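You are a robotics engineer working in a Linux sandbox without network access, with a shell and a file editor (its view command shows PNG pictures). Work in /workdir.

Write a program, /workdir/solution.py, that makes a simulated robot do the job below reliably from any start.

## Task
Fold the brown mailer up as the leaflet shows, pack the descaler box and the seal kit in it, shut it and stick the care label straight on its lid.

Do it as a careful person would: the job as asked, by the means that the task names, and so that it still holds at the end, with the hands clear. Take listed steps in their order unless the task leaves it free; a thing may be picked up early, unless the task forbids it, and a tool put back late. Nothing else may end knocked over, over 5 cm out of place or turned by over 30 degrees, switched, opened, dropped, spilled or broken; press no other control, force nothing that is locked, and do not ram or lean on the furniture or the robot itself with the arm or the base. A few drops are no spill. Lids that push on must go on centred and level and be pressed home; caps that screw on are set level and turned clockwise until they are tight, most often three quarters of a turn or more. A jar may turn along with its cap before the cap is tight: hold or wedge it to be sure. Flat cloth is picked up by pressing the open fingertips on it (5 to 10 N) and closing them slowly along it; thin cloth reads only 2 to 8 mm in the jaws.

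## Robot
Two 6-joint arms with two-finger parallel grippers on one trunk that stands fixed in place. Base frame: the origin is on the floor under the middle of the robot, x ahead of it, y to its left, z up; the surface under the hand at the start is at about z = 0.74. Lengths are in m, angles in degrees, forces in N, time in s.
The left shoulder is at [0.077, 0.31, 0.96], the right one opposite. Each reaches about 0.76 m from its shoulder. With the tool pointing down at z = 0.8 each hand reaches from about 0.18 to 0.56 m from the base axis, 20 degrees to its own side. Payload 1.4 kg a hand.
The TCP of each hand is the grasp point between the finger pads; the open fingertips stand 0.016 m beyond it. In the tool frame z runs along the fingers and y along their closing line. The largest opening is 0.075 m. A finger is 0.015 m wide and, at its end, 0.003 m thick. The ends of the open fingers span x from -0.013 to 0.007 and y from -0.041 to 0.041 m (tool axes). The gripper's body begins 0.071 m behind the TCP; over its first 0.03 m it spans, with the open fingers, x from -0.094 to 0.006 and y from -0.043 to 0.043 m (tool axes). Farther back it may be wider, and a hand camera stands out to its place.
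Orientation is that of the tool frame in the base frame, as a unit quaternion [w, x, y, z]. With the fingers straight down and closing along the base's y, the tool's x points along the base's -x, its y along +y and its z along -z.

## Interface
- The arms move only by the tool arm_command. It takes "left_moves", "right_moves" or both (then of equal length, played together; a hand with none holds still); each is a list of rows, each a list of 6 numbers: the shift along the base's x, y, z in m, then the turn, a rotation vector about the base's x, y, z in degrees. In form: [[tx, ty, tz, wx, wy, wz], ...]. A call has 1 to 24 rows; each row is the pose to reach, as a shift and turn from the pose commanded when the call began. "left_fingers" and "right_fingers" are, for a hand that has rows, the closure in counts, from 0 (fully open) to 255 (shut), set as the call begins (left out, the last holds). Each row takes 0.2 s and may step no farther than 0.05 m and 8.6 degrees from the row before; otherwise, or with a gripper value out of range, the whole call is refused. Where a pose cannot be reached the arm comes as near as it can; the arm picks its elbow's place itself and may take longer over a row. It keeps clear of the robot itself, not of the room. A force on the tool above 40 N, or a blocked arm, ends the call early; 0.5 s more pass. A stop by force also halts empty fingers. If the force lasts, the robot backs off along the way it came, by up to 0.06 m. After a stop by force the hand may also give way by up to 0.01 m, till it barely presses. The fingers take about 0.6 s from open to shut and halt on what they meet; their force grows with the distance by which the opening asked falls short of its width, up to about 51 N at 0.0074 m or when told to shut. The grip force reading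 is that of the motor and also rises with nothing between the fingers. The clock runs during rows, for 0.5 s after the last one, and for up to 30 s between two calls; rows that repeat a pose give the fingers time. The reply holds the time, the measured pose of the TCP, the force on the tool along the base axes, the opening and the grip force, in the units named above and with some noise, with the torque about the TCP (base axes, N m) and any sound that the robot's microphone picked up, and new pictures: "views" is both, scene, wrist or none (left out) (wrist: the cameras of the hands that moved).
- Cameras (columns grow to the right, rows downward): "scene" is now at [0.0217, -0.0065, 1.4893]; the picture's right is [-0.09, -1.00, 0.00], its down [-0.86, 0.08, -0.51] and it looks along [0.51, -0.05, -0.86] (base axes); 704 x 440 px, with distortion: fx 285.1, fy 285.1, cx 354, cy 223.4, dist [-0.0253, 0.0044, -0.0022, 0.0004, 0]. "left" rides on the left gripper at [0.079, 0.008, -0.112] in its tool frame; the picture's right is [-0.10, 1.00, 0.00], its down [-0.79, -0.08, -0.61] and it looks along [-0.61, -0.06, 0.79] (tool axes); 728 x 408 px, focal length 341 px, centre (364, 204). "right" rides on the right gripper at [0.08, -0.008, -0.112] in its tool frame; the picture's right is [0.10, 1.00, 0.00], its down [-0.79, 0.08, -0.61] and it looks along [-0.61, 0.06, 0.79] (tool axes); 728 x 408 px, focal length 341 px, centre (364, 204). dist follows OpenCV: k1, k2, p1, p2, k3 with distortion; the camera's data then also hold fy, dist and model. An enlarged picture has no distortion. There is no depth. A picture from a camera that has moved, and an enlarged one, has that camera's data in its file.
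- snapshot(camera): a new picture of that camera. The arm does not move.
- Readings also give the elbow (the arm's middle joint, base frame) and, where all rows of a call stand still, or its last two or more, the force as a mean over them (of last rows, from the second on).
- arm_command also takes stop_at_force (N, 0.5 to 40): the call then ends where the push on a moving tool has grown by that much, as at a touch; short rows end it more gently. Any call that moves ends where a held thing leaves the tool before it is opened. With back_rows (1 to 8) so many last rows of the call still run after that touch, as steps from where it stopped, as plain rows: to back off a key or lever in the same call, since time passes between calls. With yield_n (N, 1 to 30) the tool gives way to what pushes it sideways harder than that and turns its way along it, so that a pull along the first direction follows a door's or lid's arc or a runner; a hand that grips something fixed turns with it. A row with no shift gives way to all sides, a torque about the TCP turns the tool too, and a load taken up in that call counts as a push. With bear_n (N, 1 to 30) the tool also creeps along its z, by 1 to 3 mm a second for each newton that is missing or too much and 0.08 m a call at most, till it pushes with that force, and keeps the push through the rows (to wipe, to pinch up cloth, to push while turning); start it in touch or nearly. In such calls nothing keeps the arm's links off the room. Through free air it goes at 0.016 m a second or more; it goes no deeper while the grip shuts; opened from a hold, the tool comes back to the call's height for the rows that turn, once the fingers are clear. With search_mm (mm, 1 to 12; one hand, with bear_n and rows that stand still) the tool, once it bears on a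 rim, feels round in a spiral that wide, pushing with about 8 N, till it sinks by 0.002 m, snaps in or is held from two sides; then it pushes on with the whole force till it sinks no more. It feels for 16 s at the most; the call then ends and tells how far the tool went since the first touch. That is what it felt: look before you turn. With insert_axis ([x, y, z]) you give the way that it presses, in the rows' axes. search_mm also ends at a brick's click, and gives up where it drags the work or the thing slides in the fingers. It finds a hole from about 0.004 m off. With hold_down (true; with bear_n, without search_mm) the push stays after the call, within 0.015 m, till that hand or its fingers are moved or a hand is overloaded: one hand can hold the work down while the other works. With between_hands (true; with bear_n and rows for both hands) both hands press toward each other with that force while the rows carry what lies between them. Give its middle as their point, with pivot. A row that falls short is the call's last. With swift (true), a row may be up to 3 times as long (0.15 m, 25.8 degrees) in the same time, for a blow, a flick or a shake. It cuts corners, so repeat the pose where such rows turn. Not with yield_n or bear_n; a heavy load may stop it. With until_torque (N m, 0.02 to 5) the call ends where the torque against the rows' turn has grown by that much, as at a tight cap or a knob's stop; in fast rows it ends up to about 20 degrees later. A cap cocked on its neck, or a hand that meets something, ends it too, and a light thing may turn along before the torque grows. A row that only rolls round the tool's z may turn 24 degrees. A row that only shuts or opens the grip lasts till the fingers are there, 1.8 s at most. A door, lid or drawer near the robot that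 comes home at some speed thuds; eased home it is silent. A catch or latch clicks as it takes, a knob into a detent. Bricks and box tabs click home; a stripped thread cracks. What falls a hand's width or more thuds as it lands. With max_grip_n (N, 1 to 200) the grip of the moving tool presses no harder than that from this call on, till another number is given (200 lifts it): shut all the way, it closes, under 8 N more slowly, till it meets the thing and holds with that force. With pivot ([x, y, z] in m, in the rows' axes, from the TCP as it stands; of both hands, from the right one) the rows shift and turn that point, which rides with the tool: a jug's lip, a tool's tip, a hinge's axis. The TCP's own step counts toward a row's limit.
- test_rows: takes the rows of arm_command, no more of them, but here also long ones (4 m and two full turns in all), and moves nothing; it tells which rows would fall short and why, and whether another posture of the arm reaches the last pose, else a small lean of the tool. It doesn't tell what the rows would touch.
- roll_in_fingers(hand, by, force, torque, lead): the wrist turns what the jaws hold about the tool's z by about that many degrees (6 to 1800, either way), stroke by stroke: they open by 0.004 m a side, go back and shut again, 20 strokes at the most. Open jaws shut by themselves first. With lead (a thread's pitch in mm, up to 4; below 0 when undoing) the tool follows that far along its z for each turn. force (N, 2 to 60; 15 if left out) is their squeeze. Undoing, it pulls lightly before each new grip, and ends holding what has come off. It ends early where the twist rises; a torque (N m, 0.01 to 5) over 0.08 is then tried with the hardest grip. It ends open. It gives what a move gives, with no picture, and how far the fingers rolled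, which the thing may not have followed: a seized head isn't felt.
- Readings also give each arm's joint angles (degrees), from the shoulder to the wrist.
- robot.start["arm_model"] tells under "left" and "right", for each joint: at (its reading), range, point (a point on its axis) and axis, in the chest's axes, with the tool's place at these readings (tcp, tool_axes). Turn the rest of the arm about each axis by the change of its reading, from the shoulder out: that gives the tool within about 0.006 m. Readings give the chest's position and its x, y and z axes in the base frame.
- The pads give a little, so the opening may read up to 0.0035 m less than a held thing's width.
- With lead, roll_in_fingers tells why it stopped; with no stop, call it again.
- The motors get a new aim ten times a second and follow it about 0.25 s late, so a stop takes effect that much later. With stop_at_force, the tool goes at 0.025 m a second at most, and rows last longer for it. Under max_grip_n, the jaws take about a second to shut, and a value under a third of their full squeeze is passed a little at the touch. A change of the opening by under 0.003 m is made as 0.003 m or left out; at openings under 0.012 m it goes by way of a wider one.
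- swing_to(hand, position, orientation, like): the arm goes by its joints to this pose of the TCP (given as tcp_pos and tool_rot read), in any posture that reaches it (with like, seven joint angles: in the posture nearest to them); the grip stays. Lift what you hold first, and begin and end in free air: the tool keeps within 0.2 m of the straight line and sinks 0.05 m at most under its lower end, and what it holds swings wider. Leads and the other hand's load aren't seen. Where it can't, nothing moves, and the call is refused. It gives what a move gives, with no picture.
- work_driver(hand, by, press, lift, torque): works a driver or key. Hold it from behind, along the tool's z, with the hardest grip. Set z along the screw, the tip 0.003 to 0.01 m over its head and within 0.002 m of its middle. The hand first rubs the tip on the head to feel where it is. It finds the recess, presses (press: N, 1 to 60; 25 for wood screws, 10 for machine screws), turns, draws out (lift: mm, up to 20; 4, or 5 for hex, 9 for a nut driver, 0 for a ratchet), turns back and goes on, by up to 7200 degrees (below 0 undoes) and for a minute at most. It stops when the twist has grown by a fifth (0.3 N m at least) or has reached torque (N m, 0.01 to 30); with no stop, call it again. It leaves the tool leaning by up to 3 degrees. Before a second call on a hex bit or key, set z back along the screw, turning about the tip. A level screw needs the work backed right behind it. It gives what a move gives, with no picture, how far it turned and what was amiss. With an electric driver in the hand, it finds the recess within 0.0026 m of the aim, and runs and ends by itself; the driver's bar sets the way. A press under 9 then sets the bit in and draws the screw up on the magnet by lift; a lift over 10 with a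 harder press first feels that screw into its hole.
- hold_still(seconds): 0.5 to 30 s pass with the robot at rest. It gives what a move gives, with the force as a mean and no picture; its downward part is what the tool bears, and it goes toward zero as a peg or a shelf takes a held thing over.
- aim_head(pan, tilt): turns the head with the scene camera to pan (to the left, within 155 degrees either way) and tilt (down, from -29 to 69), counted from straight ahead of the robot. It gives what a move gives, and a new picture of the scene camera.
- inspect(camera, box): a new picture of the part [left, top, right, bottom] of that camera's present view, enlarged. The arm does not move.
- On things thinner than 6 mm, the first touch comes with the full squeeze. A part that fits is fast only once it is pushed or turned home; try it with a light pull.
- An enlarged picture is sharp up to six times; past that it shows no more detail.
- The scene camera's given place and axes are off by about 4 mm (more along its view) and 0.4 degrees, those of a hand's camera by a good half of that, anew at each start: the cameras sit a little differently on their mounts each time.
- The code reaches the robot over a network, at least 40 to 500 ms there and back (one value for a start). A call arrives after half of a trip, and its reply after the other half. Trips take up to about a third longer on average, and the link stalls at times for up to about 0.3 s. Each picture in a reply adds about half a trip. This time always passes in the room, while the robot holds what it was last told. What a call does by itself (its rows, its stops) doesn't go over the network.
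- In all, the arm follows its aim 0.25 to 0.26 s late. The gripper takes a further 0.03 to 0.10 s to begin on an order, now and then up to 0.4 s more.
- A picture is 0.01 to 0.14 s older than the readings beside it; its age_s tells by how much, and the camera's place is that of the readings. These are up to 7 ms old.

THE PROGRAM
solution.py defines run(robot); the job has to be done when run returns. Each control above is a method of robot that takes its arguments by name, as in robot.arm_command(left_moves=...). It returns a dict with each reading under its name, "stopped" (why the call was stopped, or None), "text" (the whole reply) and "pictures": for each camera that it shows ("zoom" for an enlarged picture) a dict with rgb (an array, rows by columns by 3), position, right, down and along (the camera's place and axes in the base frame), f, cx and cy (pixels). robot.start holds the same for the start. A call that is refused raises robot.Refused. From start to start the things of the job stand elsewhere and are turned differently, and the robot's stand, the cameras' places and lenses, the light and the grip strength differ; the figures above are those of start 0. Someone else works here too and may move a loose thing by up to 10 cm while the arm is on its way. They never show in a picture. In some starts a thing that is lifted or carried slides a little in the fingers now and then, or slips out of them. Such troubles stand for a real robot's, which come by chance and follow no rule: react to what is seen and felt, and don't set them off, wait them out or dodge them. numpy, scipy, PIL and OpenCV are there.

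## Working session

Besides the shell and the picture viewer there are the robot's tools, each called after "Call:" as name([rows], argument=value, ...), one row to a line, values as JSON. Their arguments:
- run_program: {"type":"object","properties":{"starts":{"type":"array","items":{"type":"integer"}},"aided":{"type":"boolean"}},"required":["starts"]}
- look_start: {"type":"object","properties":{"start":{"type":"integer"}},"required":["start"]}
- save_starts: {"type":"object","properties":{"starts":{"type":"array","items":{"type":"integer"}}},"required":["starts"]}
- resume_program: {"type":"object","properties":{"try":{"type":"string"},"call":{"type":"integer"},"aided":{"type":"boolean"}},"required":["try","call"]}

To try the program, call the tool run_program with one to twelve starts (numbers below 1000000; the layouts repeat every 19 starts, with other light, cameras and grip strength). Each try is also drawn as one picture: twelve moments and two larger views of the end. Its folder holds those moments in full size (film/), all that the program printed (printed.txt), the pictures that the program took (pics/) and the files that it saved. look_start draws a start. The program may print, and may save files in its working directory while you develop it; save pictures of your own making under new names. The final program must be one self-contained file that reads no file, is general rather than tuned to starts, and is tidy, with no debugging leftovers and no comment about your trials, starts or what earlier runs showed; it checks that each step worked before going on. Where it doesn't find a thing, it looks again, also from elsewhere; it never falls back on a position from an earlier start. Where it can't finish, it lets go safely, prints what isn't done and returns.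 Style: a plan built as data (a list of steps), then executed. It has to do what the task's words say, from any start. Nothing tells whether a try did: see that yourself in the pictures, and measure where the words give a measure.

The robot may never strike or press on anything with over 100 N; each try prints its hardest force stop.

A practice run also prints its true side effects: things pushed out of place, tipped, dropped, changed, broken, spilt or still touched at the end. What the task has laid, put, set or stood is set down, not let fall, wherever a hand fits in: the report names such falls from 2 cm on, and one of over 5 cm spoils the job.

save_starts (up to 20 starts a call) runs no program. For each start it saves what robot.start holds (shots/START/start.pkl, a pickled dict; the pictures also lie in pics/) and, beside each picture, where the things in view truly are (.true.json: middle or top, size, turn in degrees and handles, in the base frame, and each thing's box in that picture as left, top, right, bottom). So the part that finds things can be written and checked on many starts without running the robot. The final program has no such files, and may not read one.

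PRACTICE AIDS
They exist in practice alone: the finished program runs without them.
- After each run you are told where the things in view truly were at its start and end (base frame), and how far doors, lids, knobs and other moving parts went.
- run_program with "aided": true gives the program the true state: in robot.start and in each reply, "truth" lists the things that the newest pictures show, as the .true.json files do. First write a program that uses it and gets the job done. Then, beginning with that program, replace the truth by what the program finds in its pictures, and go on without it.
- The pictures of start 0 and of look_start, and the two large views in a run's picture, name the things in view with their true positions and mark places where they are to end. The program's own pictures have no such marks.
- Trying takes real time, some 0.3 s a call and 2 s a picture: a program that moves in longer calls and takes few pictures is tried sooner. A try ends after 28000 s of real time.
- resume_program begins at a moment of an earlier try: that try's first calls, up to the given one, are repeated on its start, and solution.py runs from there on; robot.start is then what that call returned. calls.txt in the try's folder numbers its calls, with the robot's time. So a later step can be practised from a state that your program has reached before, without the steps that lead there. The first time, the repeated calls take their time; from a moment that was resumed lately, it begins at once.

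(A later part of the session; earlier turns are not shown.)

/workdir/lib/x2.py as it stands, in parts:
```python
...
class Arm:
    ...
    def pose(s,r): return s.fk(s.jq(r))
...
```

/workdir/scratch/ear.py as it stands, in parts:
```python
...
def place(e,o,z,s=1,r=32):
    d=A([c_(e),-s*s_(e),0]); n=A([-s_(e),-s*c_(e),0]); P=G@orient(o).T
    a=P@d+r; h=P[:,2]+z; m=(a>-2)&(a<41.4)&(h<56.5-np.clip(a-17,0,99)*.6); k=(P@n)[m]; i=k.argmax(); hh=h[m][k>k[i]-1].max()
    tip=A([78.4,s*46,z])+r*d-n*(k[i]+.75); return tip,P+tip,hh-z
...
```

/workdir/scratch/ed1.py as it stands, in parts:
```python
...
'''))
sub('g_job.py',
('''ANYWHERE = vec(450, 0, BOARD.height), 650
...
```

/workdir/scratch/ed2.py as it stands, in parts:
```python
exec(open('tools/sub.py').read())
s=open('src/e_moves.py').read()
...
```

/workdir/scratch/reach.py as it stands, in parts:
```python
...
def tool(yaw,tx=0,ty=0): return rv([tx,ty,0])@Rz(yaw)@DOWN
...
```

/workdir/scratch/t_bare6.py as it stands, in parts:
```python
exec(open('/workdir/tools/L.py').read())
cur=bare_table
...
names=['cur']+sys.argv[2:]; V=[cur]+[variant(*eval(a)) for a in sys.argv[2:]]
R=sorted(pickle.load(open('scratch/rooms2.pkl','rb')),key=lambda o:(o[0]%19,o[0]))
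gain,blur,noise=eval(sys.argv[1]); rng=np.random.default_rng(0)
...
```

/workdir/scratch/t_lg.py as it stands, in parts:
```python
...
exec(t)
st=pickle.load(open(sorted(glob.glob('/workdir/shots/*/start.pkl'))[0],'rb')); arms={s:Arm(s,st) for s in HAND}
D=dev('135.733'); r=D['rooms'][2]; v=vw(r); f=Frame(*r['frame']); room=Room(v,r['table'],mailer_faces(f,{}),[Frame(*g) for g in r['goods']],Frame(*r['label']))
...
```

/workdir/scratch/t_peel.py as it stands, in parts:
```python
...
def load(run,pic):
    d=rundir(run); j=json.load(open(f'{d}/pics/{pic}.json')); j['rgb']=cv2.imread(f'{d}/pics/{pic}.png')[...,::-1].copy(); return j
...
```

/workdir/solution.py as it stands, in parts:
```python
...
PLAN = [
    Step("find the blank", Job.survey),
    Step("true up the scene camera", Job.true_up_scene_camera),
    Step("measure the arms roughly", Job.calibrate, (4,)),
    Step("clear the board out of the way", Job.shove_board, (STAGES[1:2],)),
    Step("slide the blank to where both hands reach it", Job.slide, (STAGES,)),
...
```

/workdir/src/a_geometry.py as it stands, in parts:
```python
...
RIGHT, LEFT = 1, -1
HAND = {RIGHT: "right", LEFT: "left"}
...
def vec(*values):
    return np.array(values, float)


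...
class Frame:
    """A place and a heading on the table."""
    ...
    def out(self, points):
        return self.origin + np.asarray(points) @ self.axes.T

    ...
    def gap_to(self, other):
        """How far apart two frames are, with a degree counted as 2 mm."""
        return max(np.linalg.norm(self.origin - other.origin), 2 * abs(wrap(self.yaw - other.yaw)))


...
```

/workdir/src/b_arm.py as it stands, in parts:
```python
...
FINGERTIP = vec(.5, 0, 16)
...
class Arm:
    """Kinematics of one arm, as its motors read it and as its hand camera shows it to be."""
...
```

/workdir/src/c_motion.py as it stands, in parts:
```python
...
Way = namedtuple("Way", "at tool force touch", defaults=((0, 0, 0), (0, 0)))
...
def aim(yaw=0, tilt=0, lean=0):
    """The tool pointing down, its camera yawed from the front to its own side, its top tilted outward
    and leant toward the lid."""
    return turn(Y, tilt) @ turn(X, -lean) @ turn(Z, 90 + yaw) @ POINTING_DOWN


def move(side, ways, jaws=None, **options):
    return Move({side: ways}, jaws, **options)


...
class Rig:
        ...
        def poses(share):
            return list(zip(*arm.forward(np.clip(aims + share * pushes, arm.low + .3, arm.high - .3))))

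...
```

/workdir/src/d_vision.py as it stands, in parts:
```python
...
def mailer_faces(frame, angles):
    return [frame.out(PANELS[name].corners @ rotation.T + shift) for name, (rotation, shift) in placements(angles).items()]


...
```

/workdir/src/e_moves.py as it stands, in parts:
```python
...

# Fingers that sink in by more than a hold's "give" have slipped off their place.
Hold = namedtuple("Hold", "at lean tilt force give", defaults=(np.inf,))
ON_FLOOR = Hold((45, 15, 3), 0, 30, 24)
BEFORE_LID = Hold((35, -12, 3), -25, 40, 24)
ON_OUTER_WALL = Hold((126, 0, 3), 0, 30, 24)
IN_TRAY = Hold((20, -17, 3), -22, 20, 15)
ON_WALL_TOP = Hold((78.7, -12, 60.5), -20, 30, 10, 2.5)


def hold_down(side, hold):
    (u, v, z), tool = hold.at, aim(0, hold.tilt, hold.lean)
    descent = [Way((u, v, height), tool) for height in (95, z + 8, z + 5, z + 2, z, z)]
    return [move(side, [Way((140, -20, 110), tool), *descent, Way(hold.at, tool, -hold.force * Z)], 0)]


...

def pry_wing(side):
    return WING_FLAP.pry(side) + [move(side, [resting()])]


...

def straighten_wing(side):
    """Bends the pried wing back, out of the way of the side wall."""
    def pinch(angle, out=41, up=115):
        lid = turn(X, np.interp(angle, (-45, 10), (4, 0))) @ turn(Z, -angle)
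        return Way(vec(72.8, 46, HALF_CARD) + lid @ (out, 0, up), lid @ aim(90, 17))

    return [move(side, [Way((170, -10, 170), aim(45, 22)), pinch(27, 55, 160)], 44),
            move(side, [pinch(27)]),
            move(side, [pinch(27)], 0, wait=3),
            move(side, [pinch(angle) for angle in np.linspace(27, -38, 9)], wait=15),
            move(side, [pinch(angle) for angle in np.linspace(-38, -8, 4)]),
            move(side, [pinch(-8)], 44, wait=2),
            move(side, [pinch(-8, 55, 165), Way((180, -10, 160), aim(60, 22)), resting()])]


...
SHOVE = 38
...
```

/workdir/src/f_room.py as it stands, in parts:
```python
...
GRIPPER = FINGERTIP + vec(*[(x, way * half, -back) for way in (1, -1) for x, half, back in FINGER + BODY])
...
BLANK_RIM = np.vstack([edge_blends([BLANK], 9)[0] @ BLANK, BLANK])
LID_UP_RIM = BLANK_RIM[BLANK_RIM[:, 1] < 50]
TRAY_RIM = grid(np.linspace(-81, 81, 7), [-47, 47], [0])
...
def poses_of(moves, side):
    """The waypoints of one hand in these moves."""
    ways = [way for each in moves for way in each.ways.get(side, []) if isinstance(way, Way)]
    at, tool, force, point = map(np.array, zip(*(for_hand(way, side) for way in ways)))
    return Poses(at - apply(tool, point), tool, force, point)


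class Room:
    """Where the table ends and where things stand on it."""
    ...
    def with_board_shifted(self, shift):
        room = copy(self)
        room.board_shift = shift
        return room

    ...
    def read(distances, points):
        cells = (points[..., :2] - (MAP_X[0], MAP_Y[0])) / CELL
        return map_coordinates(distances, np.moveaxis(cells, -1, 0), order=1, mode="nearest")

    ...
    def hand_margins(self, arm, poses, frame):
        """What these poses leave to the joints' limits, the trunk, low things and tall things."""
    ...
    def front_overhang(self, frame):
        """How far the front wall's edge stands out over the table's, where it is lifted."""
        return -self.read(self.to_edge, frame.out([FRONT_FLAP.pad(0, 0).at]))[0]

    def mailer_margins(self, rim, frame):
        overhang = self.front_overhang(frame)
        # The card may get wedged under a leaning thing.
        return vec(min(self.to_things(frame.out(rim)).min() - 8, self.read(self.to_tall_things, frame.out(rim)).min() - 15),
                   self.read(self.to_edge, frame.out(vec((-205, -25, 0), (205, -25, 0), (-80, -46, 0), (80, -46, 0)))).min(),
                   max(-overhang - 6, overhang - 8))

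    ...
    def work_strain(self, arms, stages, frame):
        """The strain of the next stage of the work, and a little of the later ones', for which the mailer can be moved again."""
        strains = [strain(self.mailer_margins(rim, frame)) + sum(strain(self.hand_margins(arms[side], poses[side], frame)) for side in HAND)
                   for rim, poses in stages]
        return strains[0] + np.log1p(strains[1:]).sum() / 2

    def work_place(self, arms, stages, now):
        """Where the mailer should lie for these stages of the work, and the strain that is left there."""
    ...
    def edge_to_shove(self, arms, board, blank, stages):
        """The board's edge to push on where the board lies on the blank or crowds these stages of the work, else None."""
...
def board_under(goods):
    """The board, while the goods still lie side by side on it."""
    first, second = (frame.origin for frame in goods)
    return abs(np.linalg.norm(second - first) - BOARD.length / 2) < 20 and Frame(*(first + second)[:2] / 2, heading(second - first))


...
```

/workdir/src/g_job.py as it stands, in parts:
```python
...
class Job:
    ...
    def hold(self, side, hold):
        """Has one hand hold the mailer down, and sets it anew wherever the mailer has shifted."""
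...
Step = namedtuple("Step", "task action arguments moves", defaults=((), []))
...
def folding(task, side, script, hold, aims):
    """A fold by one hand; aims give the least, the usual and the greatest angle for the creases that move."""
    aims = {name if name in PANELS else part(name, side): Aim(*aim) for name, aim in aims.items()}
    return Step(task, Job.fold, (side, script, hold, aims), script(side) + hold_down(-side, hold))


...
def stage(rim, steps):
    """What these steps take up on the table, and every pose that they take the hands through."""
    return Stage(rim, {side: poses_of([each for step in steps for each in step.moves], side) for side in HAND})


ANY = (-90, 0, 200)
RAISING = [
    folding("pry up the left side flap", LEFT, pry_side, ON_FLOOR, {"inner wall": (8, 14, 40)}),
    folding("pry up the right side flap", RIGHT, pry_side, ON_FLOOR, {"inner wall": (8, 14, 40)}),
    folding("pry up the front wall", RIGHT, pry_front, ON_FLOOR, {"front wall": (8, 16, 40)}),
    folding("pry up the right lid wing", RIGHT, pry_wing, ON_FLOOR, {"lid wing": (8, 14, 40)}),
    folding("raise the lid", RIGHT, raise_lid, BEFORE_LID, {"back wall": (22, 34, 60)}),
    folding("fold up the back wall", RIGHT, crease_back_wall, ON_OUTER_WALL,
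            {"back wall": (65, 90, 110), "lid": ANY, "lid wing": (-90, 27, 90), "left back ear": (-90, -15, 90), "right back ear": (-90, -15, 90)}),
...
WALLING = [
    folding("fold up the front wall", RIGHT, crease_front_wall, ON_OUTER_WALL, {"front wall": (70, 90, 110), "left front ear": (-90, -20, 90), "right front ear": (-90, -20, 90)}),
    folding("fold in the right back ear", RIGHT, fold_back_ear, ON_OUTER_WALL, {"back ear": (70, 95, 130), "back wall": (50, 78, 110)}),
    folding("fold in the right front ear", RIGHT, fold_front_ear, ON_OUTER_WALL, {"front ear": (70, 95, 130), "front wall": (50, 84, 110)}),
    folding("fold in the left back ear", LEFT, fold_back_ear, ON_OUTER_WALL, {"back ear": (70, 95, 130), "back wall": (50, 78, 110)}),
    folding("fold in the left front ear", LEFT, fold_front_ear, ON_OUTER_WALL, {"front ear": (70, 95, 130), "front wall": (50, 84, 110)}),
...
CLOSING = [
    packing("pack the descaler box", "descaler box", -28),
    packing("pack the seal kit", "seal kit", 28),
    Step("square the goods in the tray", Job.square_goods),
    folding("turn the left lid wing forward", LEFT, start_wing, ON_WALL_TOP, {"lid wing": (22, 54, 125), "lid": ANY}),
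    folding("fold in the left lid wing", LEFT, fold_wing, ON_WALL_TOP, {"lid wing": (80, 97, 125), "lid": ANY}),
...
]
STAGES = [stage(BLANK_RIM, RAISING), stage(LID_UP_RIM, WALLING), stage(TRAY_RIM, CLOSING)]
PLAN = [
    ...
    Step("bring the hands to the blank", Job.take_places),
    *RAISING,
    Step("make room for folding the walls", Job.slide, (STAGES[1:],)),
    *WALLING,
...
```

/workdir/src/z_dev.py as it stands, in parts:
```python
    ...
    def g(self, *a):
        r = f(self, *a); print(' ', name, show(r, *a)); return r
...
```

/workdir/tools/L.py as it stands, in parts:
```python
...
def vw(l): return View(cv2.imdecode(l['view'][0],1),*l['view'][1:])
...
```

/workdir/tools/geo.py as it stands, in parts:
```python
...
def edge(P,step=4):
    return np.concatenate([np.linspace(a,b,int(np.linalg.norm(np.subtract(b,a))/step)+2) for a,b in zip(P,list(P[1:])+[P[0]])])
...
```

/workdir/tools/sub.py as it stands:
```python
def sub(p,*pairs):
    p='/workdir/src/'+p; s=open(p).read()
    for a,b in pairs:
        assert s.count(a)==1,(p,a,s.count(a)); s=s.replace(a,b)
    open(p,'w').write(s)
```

```bash
cd /workdir; python3 - <<'E'
exec(open('tools/sub.py').read())
sub('g_job.py',
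('RAISING = [\n    folding("pry up the left side flap"','PRYING = [\n    folding("pry up the left side flap"'),
('''{"front wall": (8, 16, 40)}),
''','''{"front wall": (8, 16, 40)}),
]
RAISING = [
'''),
('STAGES = [stage(BLANK_RIM, RAISING), stage(LID_UP_RIM, WALLING), stage(TRAY_RIM, CLOSING)]',
 'STAGES = [stage(BLANK_RIM, PRYING + RAISING), stage(LID_UP_RIM, WALLING), stage(TRAY_RIM, CLOSING)]'),
('''    *RAISING,
''','''    *PRYING,
    Step("make room for raising the lid", Job.slide, ([stage(BLANK_RIM, RAISING), *STAGES[1:]],)),
    *RAISING,
'''))
E
cat > scratch/t_wp2.py <<'E'
exec(open('/workdir/tools/L.py').read())
st=pickle.load(open(sorted(glob.glob('/workdir/shots/*/start.pkl'))[0],'rb')); arms={s:Arm(s,st) for s in HAND}
R=sorted(pickle.load(open('scratch/rooms2.pkl','rb')),key=lambda o:(o[0]%19,-o[0])); seen={}; todo=[]
for s,r in R:
    if seen.get(s%19,0)>=(5 if s%19==11 else 1): continue
    seen[s%19]=seen.get(s%19,0)+1; todo.append((s,r))
S2=[stage(BLANK_RIM, RAISING), *STAGES[1:]]
for s,r in todo[int(sys.argv[1])::2]:
    v=vw(r); f=Frame(*r['frame']); goods=[Frame(*g) for g in r['goods']]
    room=Room(v,r['table'],mailer_faces(f,{}),goods,r['label'] is not None and Frame(*r['label']))
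    board=board_under(goods); edge=room.edge_to_shove(arms,board,f,STAGES[1:2])
    if edge: room=room.with_board_shifted(-SHOVE*edge.axes@X)
    f,s1=room.work_place(arms,STAGES,f); now=room.work_strain(arms,S2,f); g,s2=room.work_place(arms,S2,f)
    print(s%19,s,f.pose.round(),f'{s1:.1f}',room.mailer_margins(BLANK_RIM,f).round(),'->',g.pose.round(),f'{now:.2f}>{s2:.2f}',room.mailer_margins(BLANK_RIM,g).round(),*(room.hand_margins(arms[k],S2[0].poses[k],g).round() for k in HAND),'SLIDE' if not(now<max(1.15*s2+.25,.8) or f.gap_to(g)<5) else '',flush=True)
E
(python3 scratch/t_wp2.py 0 > scratch/a0.txt 2>&1 & python3 scratch/t_wp2.py 1 > scratch/a1.txt 2>&1; wait); sort -n scratch/a0.txt scratch/a1.txt
```

```text
0 703 [367. -61. -97.] 1.0 [ 11. 124.  64.] -> [367. -58. -97.] 0.93>0.90 [ 11. 124.  64.] [47. 68. 38. 32.] [ 95.  28.  27. 145.] 
1 704 [367.   4. -96.] 0.6 [88. 33. 17.] -> [367.   4. -96.] 0.64>0.64 [88. 33. 17.] [51. 70. 46. 27.] [110.  27.  42. 187.] 
2 610 [389. -86. -94.] 0.6 [ 29. 162. 100.] -> [391. -83. -93.] 0.54>0.52 [ 26. 165. 103.] [ 21. 102.  71.  42.] [ 75.  45.  27. 123.] 
3 611 [397. -12. -90.] 0.5 [67. 19. 35.] -> [397. -12. -90.] 0.48>0.48 [67. 19. 35.] [ 16. 107.  34.  25.] [108.  44.  53. 230.] 
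4 1011 [407. -50. -92.] 0.5 [42. 82. 20.] -> [407. -50. -92.] 0.43>0.43 [42. 82. 20.] [ 21. 108.  56.  40.] [ 78.  58.  37. 172.] 
5 404 [377.  37. -92.] 0.5 [ 40. 100.  38.] -> [377.  37. -92.] 0.48>0.48 [ 40. 100.  38.] [17. 92. 46. 20.] [100.  30.  41. 166.] 
6 405 [407. -28. -91.] 0.6 [31. 80. 16.] -> [407. -28. -91.] 0.61>0.61 [31. 80. 16.] [ 15. 112.  37.  25.] [ 90.  56.  53. 192.] 
7 406 [394.   8. -91.] 1.0 [32. 77. 15.] -> [394.   8. -91.] 1.00>1.00 [32. 77. 15.] [ 13. 102.  61.  21.] [110.  43.  53. 148.] 
8 407 [409. -41. -92.] 0.5 [62. 80. 18.] -> [409. -41. -92.] 0.45>0.45 [62. 80. 18.] [ 20. 110.  65.  42.] [ 80.  60.  53. 166.] 
9 427 [395. -21. -88.] 1.0 [27. 74. 15.] -> [395. -16. -88.] 1.03>1.00 [23. 74. 15.] [ 15. 114.  32.  15.] [102.  38.  21. 189.] 
10 409 [353. -34. -95.] 5.1 [ -2. 112.  51.] -> [351. -28. -94.] 4.03>3.14 [  2. 112.  50.] [54. 61. 25. 11.] [ 93.   7.  23. 156.] SLIDE
11 657 [ 333.   37. -103.] 9.5 [-14.  92.  51.] -> [ 333.   46. -107.] 9.06>8.43 [-11.  81.  52.] [92.  4. 30. 14.] [94. 16. 29. 13.] 
11 676 [ 337.   18. -104.] 9.1 [-12.  87.  46.] -> [ 327.   27. -105.] 8.77>7.17 [-3. 74. 36.] [101.   3.  21.   5.] [95.  6. 81. 91.] SLIDE
11 695 [ 333.   65. -102.] 7.2 [-8. 76. 24.] -> [ 327.   60. -104.] 7.00>6.08 [ 0. 61. 16.] [81.  7. 41. 15.] [ 87.   3.  53. 101.] 
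11 714 [ 337.   30. -104.] 6.0 [ 1. 79. 42.] -> [ 337.   38. -106.] 5.61>5.43 [ 1. 74. 42.] [89. 11. 27.  8.] [98. 18. 28.  9.] 
11 733 [ 337.   72. -101.] 10.7 [-21. 104.  56.] -> [ 335.   15. -101.] 10.58>8.38 [-10.  99.  54.] [89. 23. 18.  5.] [95.  5. 29. 10.] SLIDE
12 715 [393. -49. -91.] 0.4 [53. 26. 28.] -> [393. -49. -91.] 0.44>0.44 [53. 26. 28.] [ 29. 102.  92.  69.] [ 95.  42.  31. 199.] 
13 602 [373. -83. -90.] 1.0 [16. 99. 35.] -> [373. -83. -90.] 0.96>0.96 [16. 99. 35.] [14. 96. 34. 23.] [101.  21.  18. 151.] 
14 603 [ 365. -117.  -96.] 1.6 [  3. 119.  59.] -> [ 365. -111.  -96.] 1.52>1.46 [  4. 119.  59.] [19. 70. 54. 28.] [ 74.  24.  21. 151.] 
15 604 [402. -99. -92.] 1.0 [25. 82. 19.] -> [402. -99. -93.] 0.87>0.84 [25. 80. 18.] [ 12. 102.  43.  40.] [ 58.  55.  27. 172.] 
16 605 [367. -83. -96.] 0.6 [57. 33. 17.] -> [367. -83. -96.] 0.61>0.61 [57. 33. 17.] [32. 71. 39. 27.] [ 87.  26.  53. 226.] 
17 720 [367.  10. -95.] 0.7 [42. 30. 17.] -> [367.  12. -96.] 0.64>0.64 [41. 29. 17.] [48. 70. 37. 27.] [108.  27.  37. 222.] 
18 721 [369. -56. -94.] 0.6 [ 14. 134.  72.] -> [369. -59. -93.] 0.64>0.62 [ 14. 135.  73.] [34. 82. 69. 42.] [106.  23.  53. 114.] 
```

```bash
cd /workdir; sed -n '/^def aim/,/^def /p;/^def for_hand/,/^def /p' src/c_motion.py | head -40; cat > scratch/t_h.py <<'E'
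exec(open('/workdir/tools/L.py').read())
st=pickle.load(open(sorted(glob.glob('/workdir/shots/*/start.pkl'))[0],'rb')); arms={s:Arm(s,st) for s in HAND}
R=dict(pickle.load(open('scratch/rooms2.pkl','rb')))
r=R[695]; v=vw(r); f=Frame(*r['frame']); goods=[Frame(*g) for g in r['goods']]
room=Room(v,r['table'],mailer_faces(f,{}),goods,r['label'] is not None and Frame(*r['label']))
edge=room.edge_to_shove(arms,board_under(goods),f,STAGES[1:2])
if edge: room=room.with_board_shifted(-SHOVE*edge.axes@X)
for F in (Frame(333,55,-103),Frame(318,55,-103)):
    print(F.pose, room.mailer_margins(BLANK_RIM,F))
    for name,script in (('pry_wing',pry_wing),('raise',raise_lid),('crease',crease_back_wall),('straighten',straighten_wing)):
        print(name,room.hand_margins(arms[RIGHT],poses_of(script(RIGHT),RIGHT),F).round())
    for name,h in (('floor',ON_FLOOR),('before',BEFORE_LID),('outer',ON_OUTER_WALL)):
        print(name,room.hand_margins(arms[LEFT],poses_of(hold_down(LEFT,h),LEFT),F).round())
    for yaw in (-45,-30,30,45,60,90):
      for lean in (-25,-12):
        (u,vv,z),tool=BEFORE_LID.at,aim(yaw,40,lean)
        ways=[Way((140,-20,110),tool)]+[Way((u,vv,h),tool) for h in (95,z+8,z)]+[Way(BEFORE_LID.at,tool,-24*Z)]
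        body=vec(u,vv,z)+(GRIPPER-FINGERTIP)@tool.T
        print(' yaw',yaw,lean,room.hand_margins(arms[LEFT],poses_of([move(LEFT,ways)],LEFT),F).round(),'max v',body[:,1].max().round(),'min u',body[:,0].min().round(),'low',np.sort(body[:,2])[[2,4,6]].round())
E
python3 scratch/t_h.py
```

```text
def aim(yaw=0, tilt=0, lean=0):
    """The tool pointing down, its camera yawed from the front to its own side, its top tilted outward
    and leant toward the lid."""
    return turn(Y, tilt) @ turn(X, -lean) @ turn(Z, 90 + yaw) @ POINTING_DOWN


def move(side, ways, jaws=None, **options):
def for_hand(way, side):
    """A waypoint's place, tool, force and point of the tool, for one of the hands."""
    mirror = vec(side, 1, 1)
    return (mirror * way.at, mirror[:, None] * way.tool * (1, side, 1), mirror * way.force,
            FINGERTIP + (way.touch[0], side * way.touch[1], 0))


def interpolate(state, ways, side, step, swivel=6):
[ 333.   55. -103.] [-6.  70.5 22.6]
pry_wing [75. 78. 57. 39.]
raise [126.  78.  46.  15.]
crease [119.  15.  46.  15.]
straighten [105.  78. 104.  73.]
floor [103.  92.  99.  97.]
before [ 90.   8. 106. 165.]
outer [103.  94.  53. 106.]
 yaw -45 -25 [ 83.  17.  83. 164.] max v 42.0 min u 15.0 low [ 5. 14. 16.]
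 yaw -45 -12 [128.  47.  82. 142.] max v 66.0 min u 27.0 low [ 5. 12. 13.]
 yaw -30 -25 [ 87.   9.  85. 162.] max v 47.0 min u 22.0 low [ 9. 23. 29.]
 yaw -30 -12 [132.  40.  93. 139.] max v 72.0 min u 33.0 low [ 8. 18. 24.]
 yaw 30 -25 [ 86.  14.  84. 162.] max v 47.0 min u 33.0 low [ 7. 27. 33.]
 yaw 30 -12 [130.  48. 102. 137.] max v 72.0 min u 29.0 low [21. 27. 44.]
 yaw 45 -25 [ 81.  26.  80. 166.] max v 42.0 min u 17.0 low [ 4. 26. 32.]
 yaw 45 -12 [124.  61.  88. 142.] max v 66.0 min u 16.0 low [18. 28. 42.]
 yaw 60 -25 [ 76.  43.  81. 178.] max v 31.0 min u 5.0 low [ 4. 28. 34.]
 yaw 60 -12 [118.  79.  75. 156.] max v 54.0 min u 8.0 low [15. 27. 42.]
 yaw 90 -25 [ 63.  58.  69. 162.] max v -7.0 min u -2.0 low [ 5. 25. 32.]
 yaw 90 -12 [ 78.  84.  60. 144.] max v 13.0 min u 5.0 low [15. 27. 42.]
[ 318.   55. -103.] [ 8.4 55.5  7.6]
pry_wing [89. 69. 69. 51.]
raise [117.  66.  36.  15.]
crease [109.  -9.  46.  15.]
straighten [108.  69. 110.  78.]
floor [107.  78. 113. 112.]
before [ 79. -31. 109. 180.]
outer [107.  83.  53. 120.]
 yaw -45 -25 [ 73.  -4.  85. 177.] max v 42.0 min u 15.0 low [ 5. 14. 16.]
 yaw -45 -12 [116.  32.  83. 157.] max v 66.0 min u 27.0 low [ 5. 12. 13.]
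 yaw -30 -25 [ 76. -26.  89. 172.] max v 47.0 min u 22.0 low [ 9. 23. 29.]
 yaw -30 -12 [120.  26.  94. 153.] max v 72.0 min u 33.0 low [ 8. 18. 24.]
 yaw 30 -25 [ 75. -13.  84. 176.] max v 47.0 min u 33.0 low [ 7. 27. 33.]
 yaw 30 -12 [118.  33. 102. 151.] max v 72.0 min u 29.0 low [21. 27. 44.]
 yaw 45 -25 [ 71.  11.  80. 180.] max v 42.0 min u 17.0 low [ 4. 26. 32.]
 yaw 45 -12 [113.  46.  91. 156.] max v 66.0 min u 16.0 low [18. 28. 42.]
 yaw 60 -25 [ 66.  28.  81. 193.] max v 31.0 min u 5.0 low [ 4. 28. 34.]
 yaw 60 -12 [107.  64.  79. 171.] max v 54.0 min u 8.0 low [15. 27. 42.]
 yaw 90 -25 [ 54.  43.  74. 173.] max v -7.0 min u -2.0 low [ 5. 25. 32.]
 yaw 90 -12 [ 79.  69.  66. 153.] max v 13.0 min u 5.0 low [15. 27. 42.]
```

```bash
cd /workdir; cat > scratch/t_h.py <<'E'
exec(open('/workdir/tools/L.py').read())
st=pickle.load(open(sorted(glob.glob('/workdir/shots/*/start.pkl'))[0],'rb')); arms={s:Arm(s,st) for s in HAND}
R=dict(pickle.load(open('scratch/rooms2.pkl','rb')))
r=R[695]; v=vw(r); f=Frame(*r['frame']); goods=[Frame(*g) for g in r['goods']]
room=Room(v,r['table'],mailer_faces(f,{}),goods,r['label'] is not None and Frame(*r['label']))
Fs=[Frame(*p) for p in ((322,55,-103),(325,25,-105),(367,-61,-97),(397,-12,-90),(407,-50,-92),(365,-117,-96),(402,-99,-92),(377,37,-92))]
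for post in ((0,40,-25),(30,40,-25),(45,35,-25),(45,30,-22),(50,30,-24),(60,30,-20),(60,30,-25),(60,25,-20),(75,25,-15),(90,20,-10),(-45,40,-25),(-60,40,-22),(-60,40,-18),(-75,40,-15)):
    (u,vv,z),tool=BEFORE_LID.at,aim(*post)
    ways=[Way((140,-20,110),tool)]+[Way((u,vv,h),tool) for h in (95,z+8,z)]+[Way(BEFORE_LID.at,tool,-24*Z)]
    body=vec(u,vv,z)+(GRIPPER-FINGERTIP)@tool.T
    M=np.array([room.hand_margins(arms[LEFT],poses_of([move(LEFT,ways)],LEFT),F) for F in Fs])
    isb=np.array(([0]*5+[1]*9)*2,bool)
    print(post,'joint',M[:,0].round().astype(int),'trunk',M[:2,1].round(),'max v',body[:,1].max().round(),'min u',body[:,0].min().round(),'body low',body[isb][body[isb,2].argmin()].round(),'finger',np.sort(body[~isb,2])[:5].round())
E
python3 scratch/t_h.py; grep -n "hold\.\(tilt\|lean\|force\|give\|at\)\|Hold(" src/*.py
```

```text
(0, 40, -25) joint [ 82  94 118 110 127 127 134 100] trunk [-19.   1.] max v 43.0 min u 33.0 body low [  89. -148.   29.] finger [ 1.  5. 17. 24. 41.]
(30, 40, -25) joint [ 78  92 120 111 130 132 139 101] trunk [-1. 11.] max v 47.0 min u 33.0 body low [ 132. -124.    7.] finger [ 2.  4. 24. 29. 56.]
(45, 35, -25) joint [ 78  92 126 116 136 141 148 104] trunk [14. 23.] max v 42.0 min u 6.0 body low [ 150. -105.   13.] finger [ 3.  3. 27. 29. 64.]
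(45, 30, -22) joint [ 91 106 143 133 154 160 151 118] trunk [20. 29.] max v 48.0 min u -5.0 body low [ 151. -101.   28.] finger [ 3.  3. 27. 28. 64.]
(50, 30, -24) joint [ 84  99 136 126 147 154 157 110] trunk [21. 30.] max v 41.0 min u -9.0 body low [155. -97.  25.] finger [ 3.  3. 28. 28. 66.]
(60, 30, -20) joint [ 92 108 145 135 157 155 145 120] trunk [44. 54.] max v 40.0 min u -15.0 body low [ 137. -116.   32.] finger [ 3.  3. 28. 28. 66.]
(60, 30, -25) joint [ 78  94 130 120 141 150 157 104] trunk [31. 41.] max v 31.0 min u -16.0 body low [ 133. -122.   24.] finger [ 3.  3. 27. 28. 66.]
(60, 25, -20) joint [ 98 114 154 144 160 137 128 125] trunk [43. 53.] max v 40.0 min u -25.0 body low [ 134. -116.   41.] finger [ 3.  3. 27. 27. 65.]
(75, 25, -15) joint [107 123 164 153 147 125 116 134] trunk [73. 80.] max v 31.0 min u -27.0 body low [155. -88.  47.] finger [ 3.  3. 26. 27. 63.]
(90, 20, -10) joint [109 119 141 156 121  99  90 148] trunk [66. 69.] max v 16.0 min u -30.0 body low [ 64. -47.  63.] finger [ 3.  3. 24. 26. 59.]
(-45, 40, -25) joint [76 87 88 89 84 67 68 90] trunk [ 6. 11.] max v 42.0 min u 15.0 body low [166. -13.   8.] finger [ 1.  5.  5. 14. 15.]
(-60, 40, -22) joint [80 91 47 48 43 25 26 75] trunk [26. 31.] max v 36.0 min u 16.0 body low [164. -33.  -4.] finger [1. 3. 3. 5. 5.]
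(-60, 40, -18) joint [ 93 103  54  56  49  31  32  84] trunk [35. 40.] max v 43.0 min u 19.0 body low [165. -27.  -3.] finger [1. 3. 3. 5. 6.]
(-75, 40, -15) joint [ 95  82  13  15   8 -11 -10  45] trunk [62. 66.] max v 31.0 min u 22.0 body low [160. -49.  -7.] finger [-5.  0.  1.  2.  4.]
src/e_moves.py:24:ON_FLOOR = Hold((45, 15, 3), 0, 30, 24)
src/e_moves.py:25:BEFORE_LID = Hold((35, -12, 3), -25, 40, 24)
src/e_moves.py:26:ON_OUTER_WALL = Hold((126, 0, 3), 0, 30, 24)
src/e_moves.py:27:IN_TRAY = Hold((20, -17, 3), -22, 20, 15)
src/e_moves.py:28:ON_WALL_TOP = Hold((78.7, -12, 60.5), -20, 30, 10, 2.5)
src/e_moves.py:32:    (u, v, z), tool = hold.at, aim(0, hold.tilt, hold.lean)
src/e_moves.py:34:    return [move(side, [Way((140, -20, 110), tool), *descent, Way(hold.at, tool, -hold.force * Z)], 0)]
src/e_moves.py:38:    return [move(side, [hold.at[2] + 1, 95, Way((140, -20, 110), aim(0, hold.tilt, hold.lean)), resting()])]
src/g_job.py:261:                    and self.rig.height_over_aim(side) > -hold.give):
src/g_job.py:264:            self.rig.play(hold_down(side, hold._replace(at=hold.at + outward * X)), self.frame)
```

```bash
cd /workdir; python3 - <<'E'
exec(open('tools/sub.py').read())
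sub('e_moves.py',
('''# Fingers that sink in by more than a hold's "give" have slipped off their place.
Hold = namedtuple("Hold", "at lean tilt force give", defaults=(np.inf,))
ON_FLOOR = Hold((45, 15, 3), 0, 30, 24)
BEFORE_LID = Hold((35, -12, 3), -25, 40, 24)
ON_OUTER_WALL = Hold((126, 0, 3), 0, 30, 24)
IN_TRAY = Hold((20, -17, 3), -22, 20, 15)
ON_WALL_TOP = Hold((78.7, -12, 60.5), -20, 30, 10, 2.5)
''','''# A posture is yaw, tilt and lean. Fingers that sink in by more than a hold's "give" have slipped off their place.
Hold = namedtuple("Hold", "at posture force give", defaults=(np.inf,))
ON_FLOOR = Hold((45, 15, 3), (0, 30, 0), 24)
BEFORE_LID = Hold((35, -12, 3), (75, 25, -15), 24)
ON_OUTER_WALL = Hold((126, 0, 3), (0, 30, 0), 24)
IN_TRAY = Hold((20, -17, 3), (0, 20, -22), 15)
ON_WALL_TOP = Hold((78.7, -12, 60.5), (0, 30, -20), 10, 2.5)
'''),
('hold.at, aim(0, hold.tilt, hold.lean)','hold.at, aim(*hold.posture)'),
('Way((140, -20, 110), aim(0, hold.tilt, hold.lean))','Way((140, -20, 110), aim(*hold.posture))'))
E
(python3 scratch/t_wp2.py 0 > scratch/a0.txt 2>&1 & python3 scratch/t_wp2.py 1 > scratch/a1.txt 2>&1; wait); sort -n scratch/a0.txt scratch/a1.txt
```

```text
0 703 [367. -61. -97.] 1.0 [ 11. 124.  64.] -> [367. -58. -97.] 0.90>0.87 [ 11. 124.  64.] [47. 68. 38. 32.] [ 95. 104.  27. 156.] 
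1 704 [365.   0. -94.] 0.6 [87. 34. 18.] -> [365.   0. -94.] 0.61>0.61 [87. 34. 18.] [50. 74. 50. 26.] [131.  90.  50. 197.] 
2 610 [371. -89. -97.] 0.6 [ 31. 139.  80.] -> [385. -80. -93.] 0.58>0.51 [ 23. 159.  97.] [23. 98. 71. 42.] [ 82. 106.  27. 127.] 
3 611 [397. -12. -90.] 0.5 [67. 19. 35.] -> [397. -12. -90.] 0.47>0.47 [67. 19. 35.] [ 16. 107.  34.  25.] [108. 107.  53. 230.] 
4 1011 [407. -50. -92.] 0.4 [42. 82. 20.] -> [407. -50. -92.] 0.43>0.43 [42. 82. 20.] [ 21. 108.  56.  40.] [ 78. 123.  37. 172.] 
5 404 [375.  34. -91.] 0.5 [44. 98. 36.] -> [375.  34. -91.] 0.44>0.44 [44. 98. 36.] [18. 93. 46. 20.] [131.  89.  42. 172.] 
6 405 [367. -18. -94.] 0.6 [62. 36. 16.] -> [367. -18. -94.] 0.54>0.54 [62. 36. 16.] [55. 76. 37. 27.] [122.  92.  53. 208.] 
7 406 [394.   8. -91.] 1.0 [32. 77. 15.] -> [394.   8. -91.] 0.99>0.99 [32. 77. 15.] [ 13. 102.  61.  21.] [115. 107.  53. 148.] 
8 407 [409. -41. -92.] 0.5 [62. 80. 18.] -> [409. -41. -92.] 0.45>0.45 [62. 80. 18.] [ 20. 110.  65.  42.] [ 80. 125.  53. 166.] 
9 427 [395. -21. -88.] 1.0 [27. 74. 15.] -> [395. -18. -88.] 1.03>1.00 [25. 74. 15.] [ 15. 114.  30.  15.] [115.  98.  21. 189.] 
10 409 [339. -46. -87.] 3.0 [  9. 101.  44.] -> [341. -34. -89.] 2.72>2.42 [  8. 106.  44.] [38. 66. 31. 15.] [124.  55.  27. 171.] 
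11 657 [315.  73. -90.] 5.0 [  3. 105.  42.] -> [305.  73. -92.] 4.45>4.26 [12. 92. 32.] [59. 20. 59. 40.] [81. 27. 36. 24.] 
11 676 [315.  36. -94.] 4.7 [ 4. 93. 31.] -> [307.  27. -92.] 4.40>4.21 [14. 86. 24.] [80. 22. 41. 15.] [ 94.  30.  79. 139.] 
11 695 [321.  52. -86.] 4.4 [ 3. 78. 23.] -> [319.  46. -85.] 4.06>3.99 [ 6. 74. 22.] [45. 52. 43. 27.] [ 85.  21.  53. 148.] 
11 714 [327.  43. -89.] 4.0 [  3. 106.  42.] -> [327.  43. -89.] 3.91>3.91 [  3. 106.  42.] [50. 51. 48. 21.] [97. 40. 38. 24.] 
11 733 [315.  47. -96.] 5.4 [ 3. 95. 37.] -> [313.  19. -90.] 4.70>4.36 [ 9. 99. 38.] [69. 35. 42. 15.] [95. 30. 37. 21.] 
12 715 [393. -49. -91.] 0.4 [53. 26. 28.] -> [393. -49. -91.] 0.43>0.43 [53. 26. 28.] [ 29. 102.  92.  69.] [ 95. 107.  31. 199.] 
13 602 [371. -82. -90.] 0.9 [16. 97. 33.] -> [371. -82. -90.] 0.86>0.86 [16. 97. 33.] [15. 94. 35. 25.] [103.  87.  18. 151.] 
14 603 [ 364. -114.  -94.] 1.6 [  5. 120.  59.] -> [ 365. -105.  -96.] 1.43>1.41 [  5. 119.  59.] [22. 69. 55. 29.] [ 77.  98.  21. 153.] 
15 604 [ 366. -111.  -97.] 1.0 [44. 39. 11.] -> [401. -98. -93.] 0.96>0.85 [25. 79. 17.] [ 13. 102.  44.  42.] [ 59. 120.  27. 172.] 
16 605 [367. -83. -96.] 0.6 [57. 33. 17.] -> [367. -83. -96.] 0.57>0.57 [57. 33. 17.] [32. 71. 39. 27.] [ 87. 100.  53. 228.] 
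17 720 [365.  -2. -90.] 0.5 [52. 35. 19.] -> [365.  -2. -90.] 0.54>0.54 [52. 35. 19.] [41. 87. 43. 27.] [130.  81.  46. 239.] 
18 721 [365. -61. -92.] 0.5 [ 17. 132.  70.] -> [365. -61. -92.] 0.54>0.54 [ 17. 132.  70.] [31. 81. 69. 41.] [113.  87.  55. 120.] 
```

```bash
cd /workdir; cp scratch/src_bak_137/g_job.py src/g_job.py; cat > scratch/t_wp2.py <<'E'
exec(open('/workdir/tools/L.py').read())
st=pickle.load(open(sorted(glob.glob('/workdir/shots/*/start.pkl'))[0],'rb')); arms={s:Arm(s,st) for s in HAND}
R=sorted(pickle.load(open('scratch/rooms2.pkl','rb')),key=lambda o:(o[0]%19,-o[0])); todo=[o for o in R if o[0]%19==11][:10]+[o for o in R if o[0]%19==10][:4]
for s,r in todo[int(sys.argv[1])::2]:
    v=vw(r); f=Frame(*r['frame']); goods=[Frame(*g) for g in r['goods']]
    room=Room(v,r['table'],mailer_faces(f,{}),goods,r['label'] is not None and Frame(*r['label']))
    board=board_under(goods); edge=room.edge_to_shove(arms,board,f,STAGES[1:2])
    if edge: room=room.with_board_shifted(-SHOVE*edge.axes@X)
    g,s1=room.work_place(arms,STAGES,f); rim=g.out(BLANK_RIM)
    print(s%19,s,g.pose.round(),f'{s1:.1f}',room.mailer_margins(BLANK_RIM,g).round(),'board',room.read(room.to_board,rim-room.board_shift).min().round(),*(room.hand_margins(arms[k],STAGES[0].poses[k],g).round() for k in HAND),'over',room.front_overhang(g).round(),flush=True)
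E
(python3 scratch/t_wp2.py 0 > scratch/a0.txt 2>&1 & python3 scratch/t_wp2.py 1 > scratch/a1.txt 2>&1; wait); sort -n scratch/a0.txt scratch/a1.txt
```

```text
10 10 [345. -37. -84.] 3.1 [  5. 107.  57.] board 14.0 [21. 32. 33. 16.] [121.  38.   7. 160.] over -63.0
10 409 [339. -46. -87.] 3.0 [  9. 101.  44.] board 28.0 [27. 28. 31. 15.] [125.  42.  10. 171.] over -50.0
11 410 [324.  52. -88.] 4.2 [ 3. 87. 28.] board 77.0 [45. 13. 43. 33.] [ 92.  31.  36. 142.] over -34.0
11 429 [323.  33. -87.] 4.9 [  1. 115.  52.] board 94.0 [54. 12. 18. 14.] [93. 26. 41. 25.] over -58.0
11 448 [321.  27. -86.] 4.4 [ 4. 86. 31.] board 102.0 [56.  9. 32. 21.] [ 92.  21.  54. 143.] over -37.0
11 600 [327.  27. -88.] 4.2 [  3. 104.  42.] board 96.0 [56. 16. 33. 19.] [98. 34. 36. 20.] over -48.0
11 638 [313.  40. -96.] 4.9 [ 5. 87. 31.] board 87.0 [82.  6. 40. 15.] [103.  42.  50.  28.] over -37.0
11 657 [315.  73. -90.] 5.0 [  3. 105.  42.] board 60.0 [45.  5. 47. 28.] [86. 28. 33. 27.] over -48.0
11 676 [315.  36. -94.] 4.7 [ 4. 93. 31.] board 97.0 [76.  9. 33. 18.] [100.  38.  59. 127.] over -37.0
11 695 [321.  52. -86.] 4.4 [ 3. 78. 23.] board 80.0 [42.  9. 41. 31.] [ 87.  21.  37. 145.] over -29.0
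11 714 [327.  43. -89.] 4.0 [  3. 106.  42.] board 92.0 [50. 17. 33. 21.] [97. 37. 38. 24.] over -48.0
11 733 [315.  47. -96.] 5.4 [ 3. 95. 37.] board 88.0 [77.  8. 14.  7.] [101.  44.  51.  30.] over -43.0
```

```bash
cd /workdir; cat src/[a-y]_*.py > solution.py; python3 -c "exec(open('solution.py').read()); print(len(PLAN))"; rm -rf __pycache__; diff solution.py scratch/solution_final_137.py; python3 -c "print([(s,s%19) for s in (847,866,885,904,770,789,774,775,785,769,773,778)])"
```

```text
36
966,972c966,972
< # A posture is yaw, tilt and lean. Fingers that sink in by more than a hold's "give" have slipped off their place.
< Hold = namedtuple("Hold", "at posture force give", defaults=(np.inf,))
< ON_FLOOR = Hold((45, 15, 3), (0, 30, 0), 24)
< BEFORE_LID = Hold((35, -12, 3), (75, 25, -15), 24)
< ON_OUTER_WALL = Hold((126, 0, 3), (0, 30, 0), 24)
< IN_TRAY = Hold((20, -17, 3), (0, 20, -22), 15)
< ON_WALL_TOP = Hold((78.7, -12, 60.5), (0, 30, -20), 10, 2.5)
---
> # Fingers that sink in by more than a hold's "give" have slipped off their place.
> Hold = namedtuple("Hold", "at lean tilt force give", defaults=(np.inf,))
> ON_FLOOR = Hold((45, 15, 3), 0, 30, 24)
> BEFORE_LID = Hold((35, -12, 3), -25, 40, 24)
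> ON_OUTER_WALL = Hold((126, 0, 3), 0, 30, 24)
> IN_TRAY = Hold((20, -17, 3), -22, 20, 15)
> ON_WALL_TOP = Hold((78.7, -12, 60.5), -20, 30, 10, 2.5)
976c976
<     (u, v, z), tool = hold.at, aim(*hold.posture)
---
>     (u, v, z), tool = hold.at, aim(0, hold.tilt, hold.lean)
982c982
<     return [move(side, [hold.at[2] + 1, 95, Way((140, -20, 110), aim(*hold.posture)), resting()])]
---
>     return [move(side, [hold.at[2] + 1, 95, Way((140, -20, 110), aim(0, hold.tilt, hold.lean)), resting()])]
[(847, 11), (866, 11), (885, 11), (904, 11), (770, 10), (789, 10), (774, 14), (775, 15), (785, 6), (769, 9), (773, 13), (778, 18)]
```

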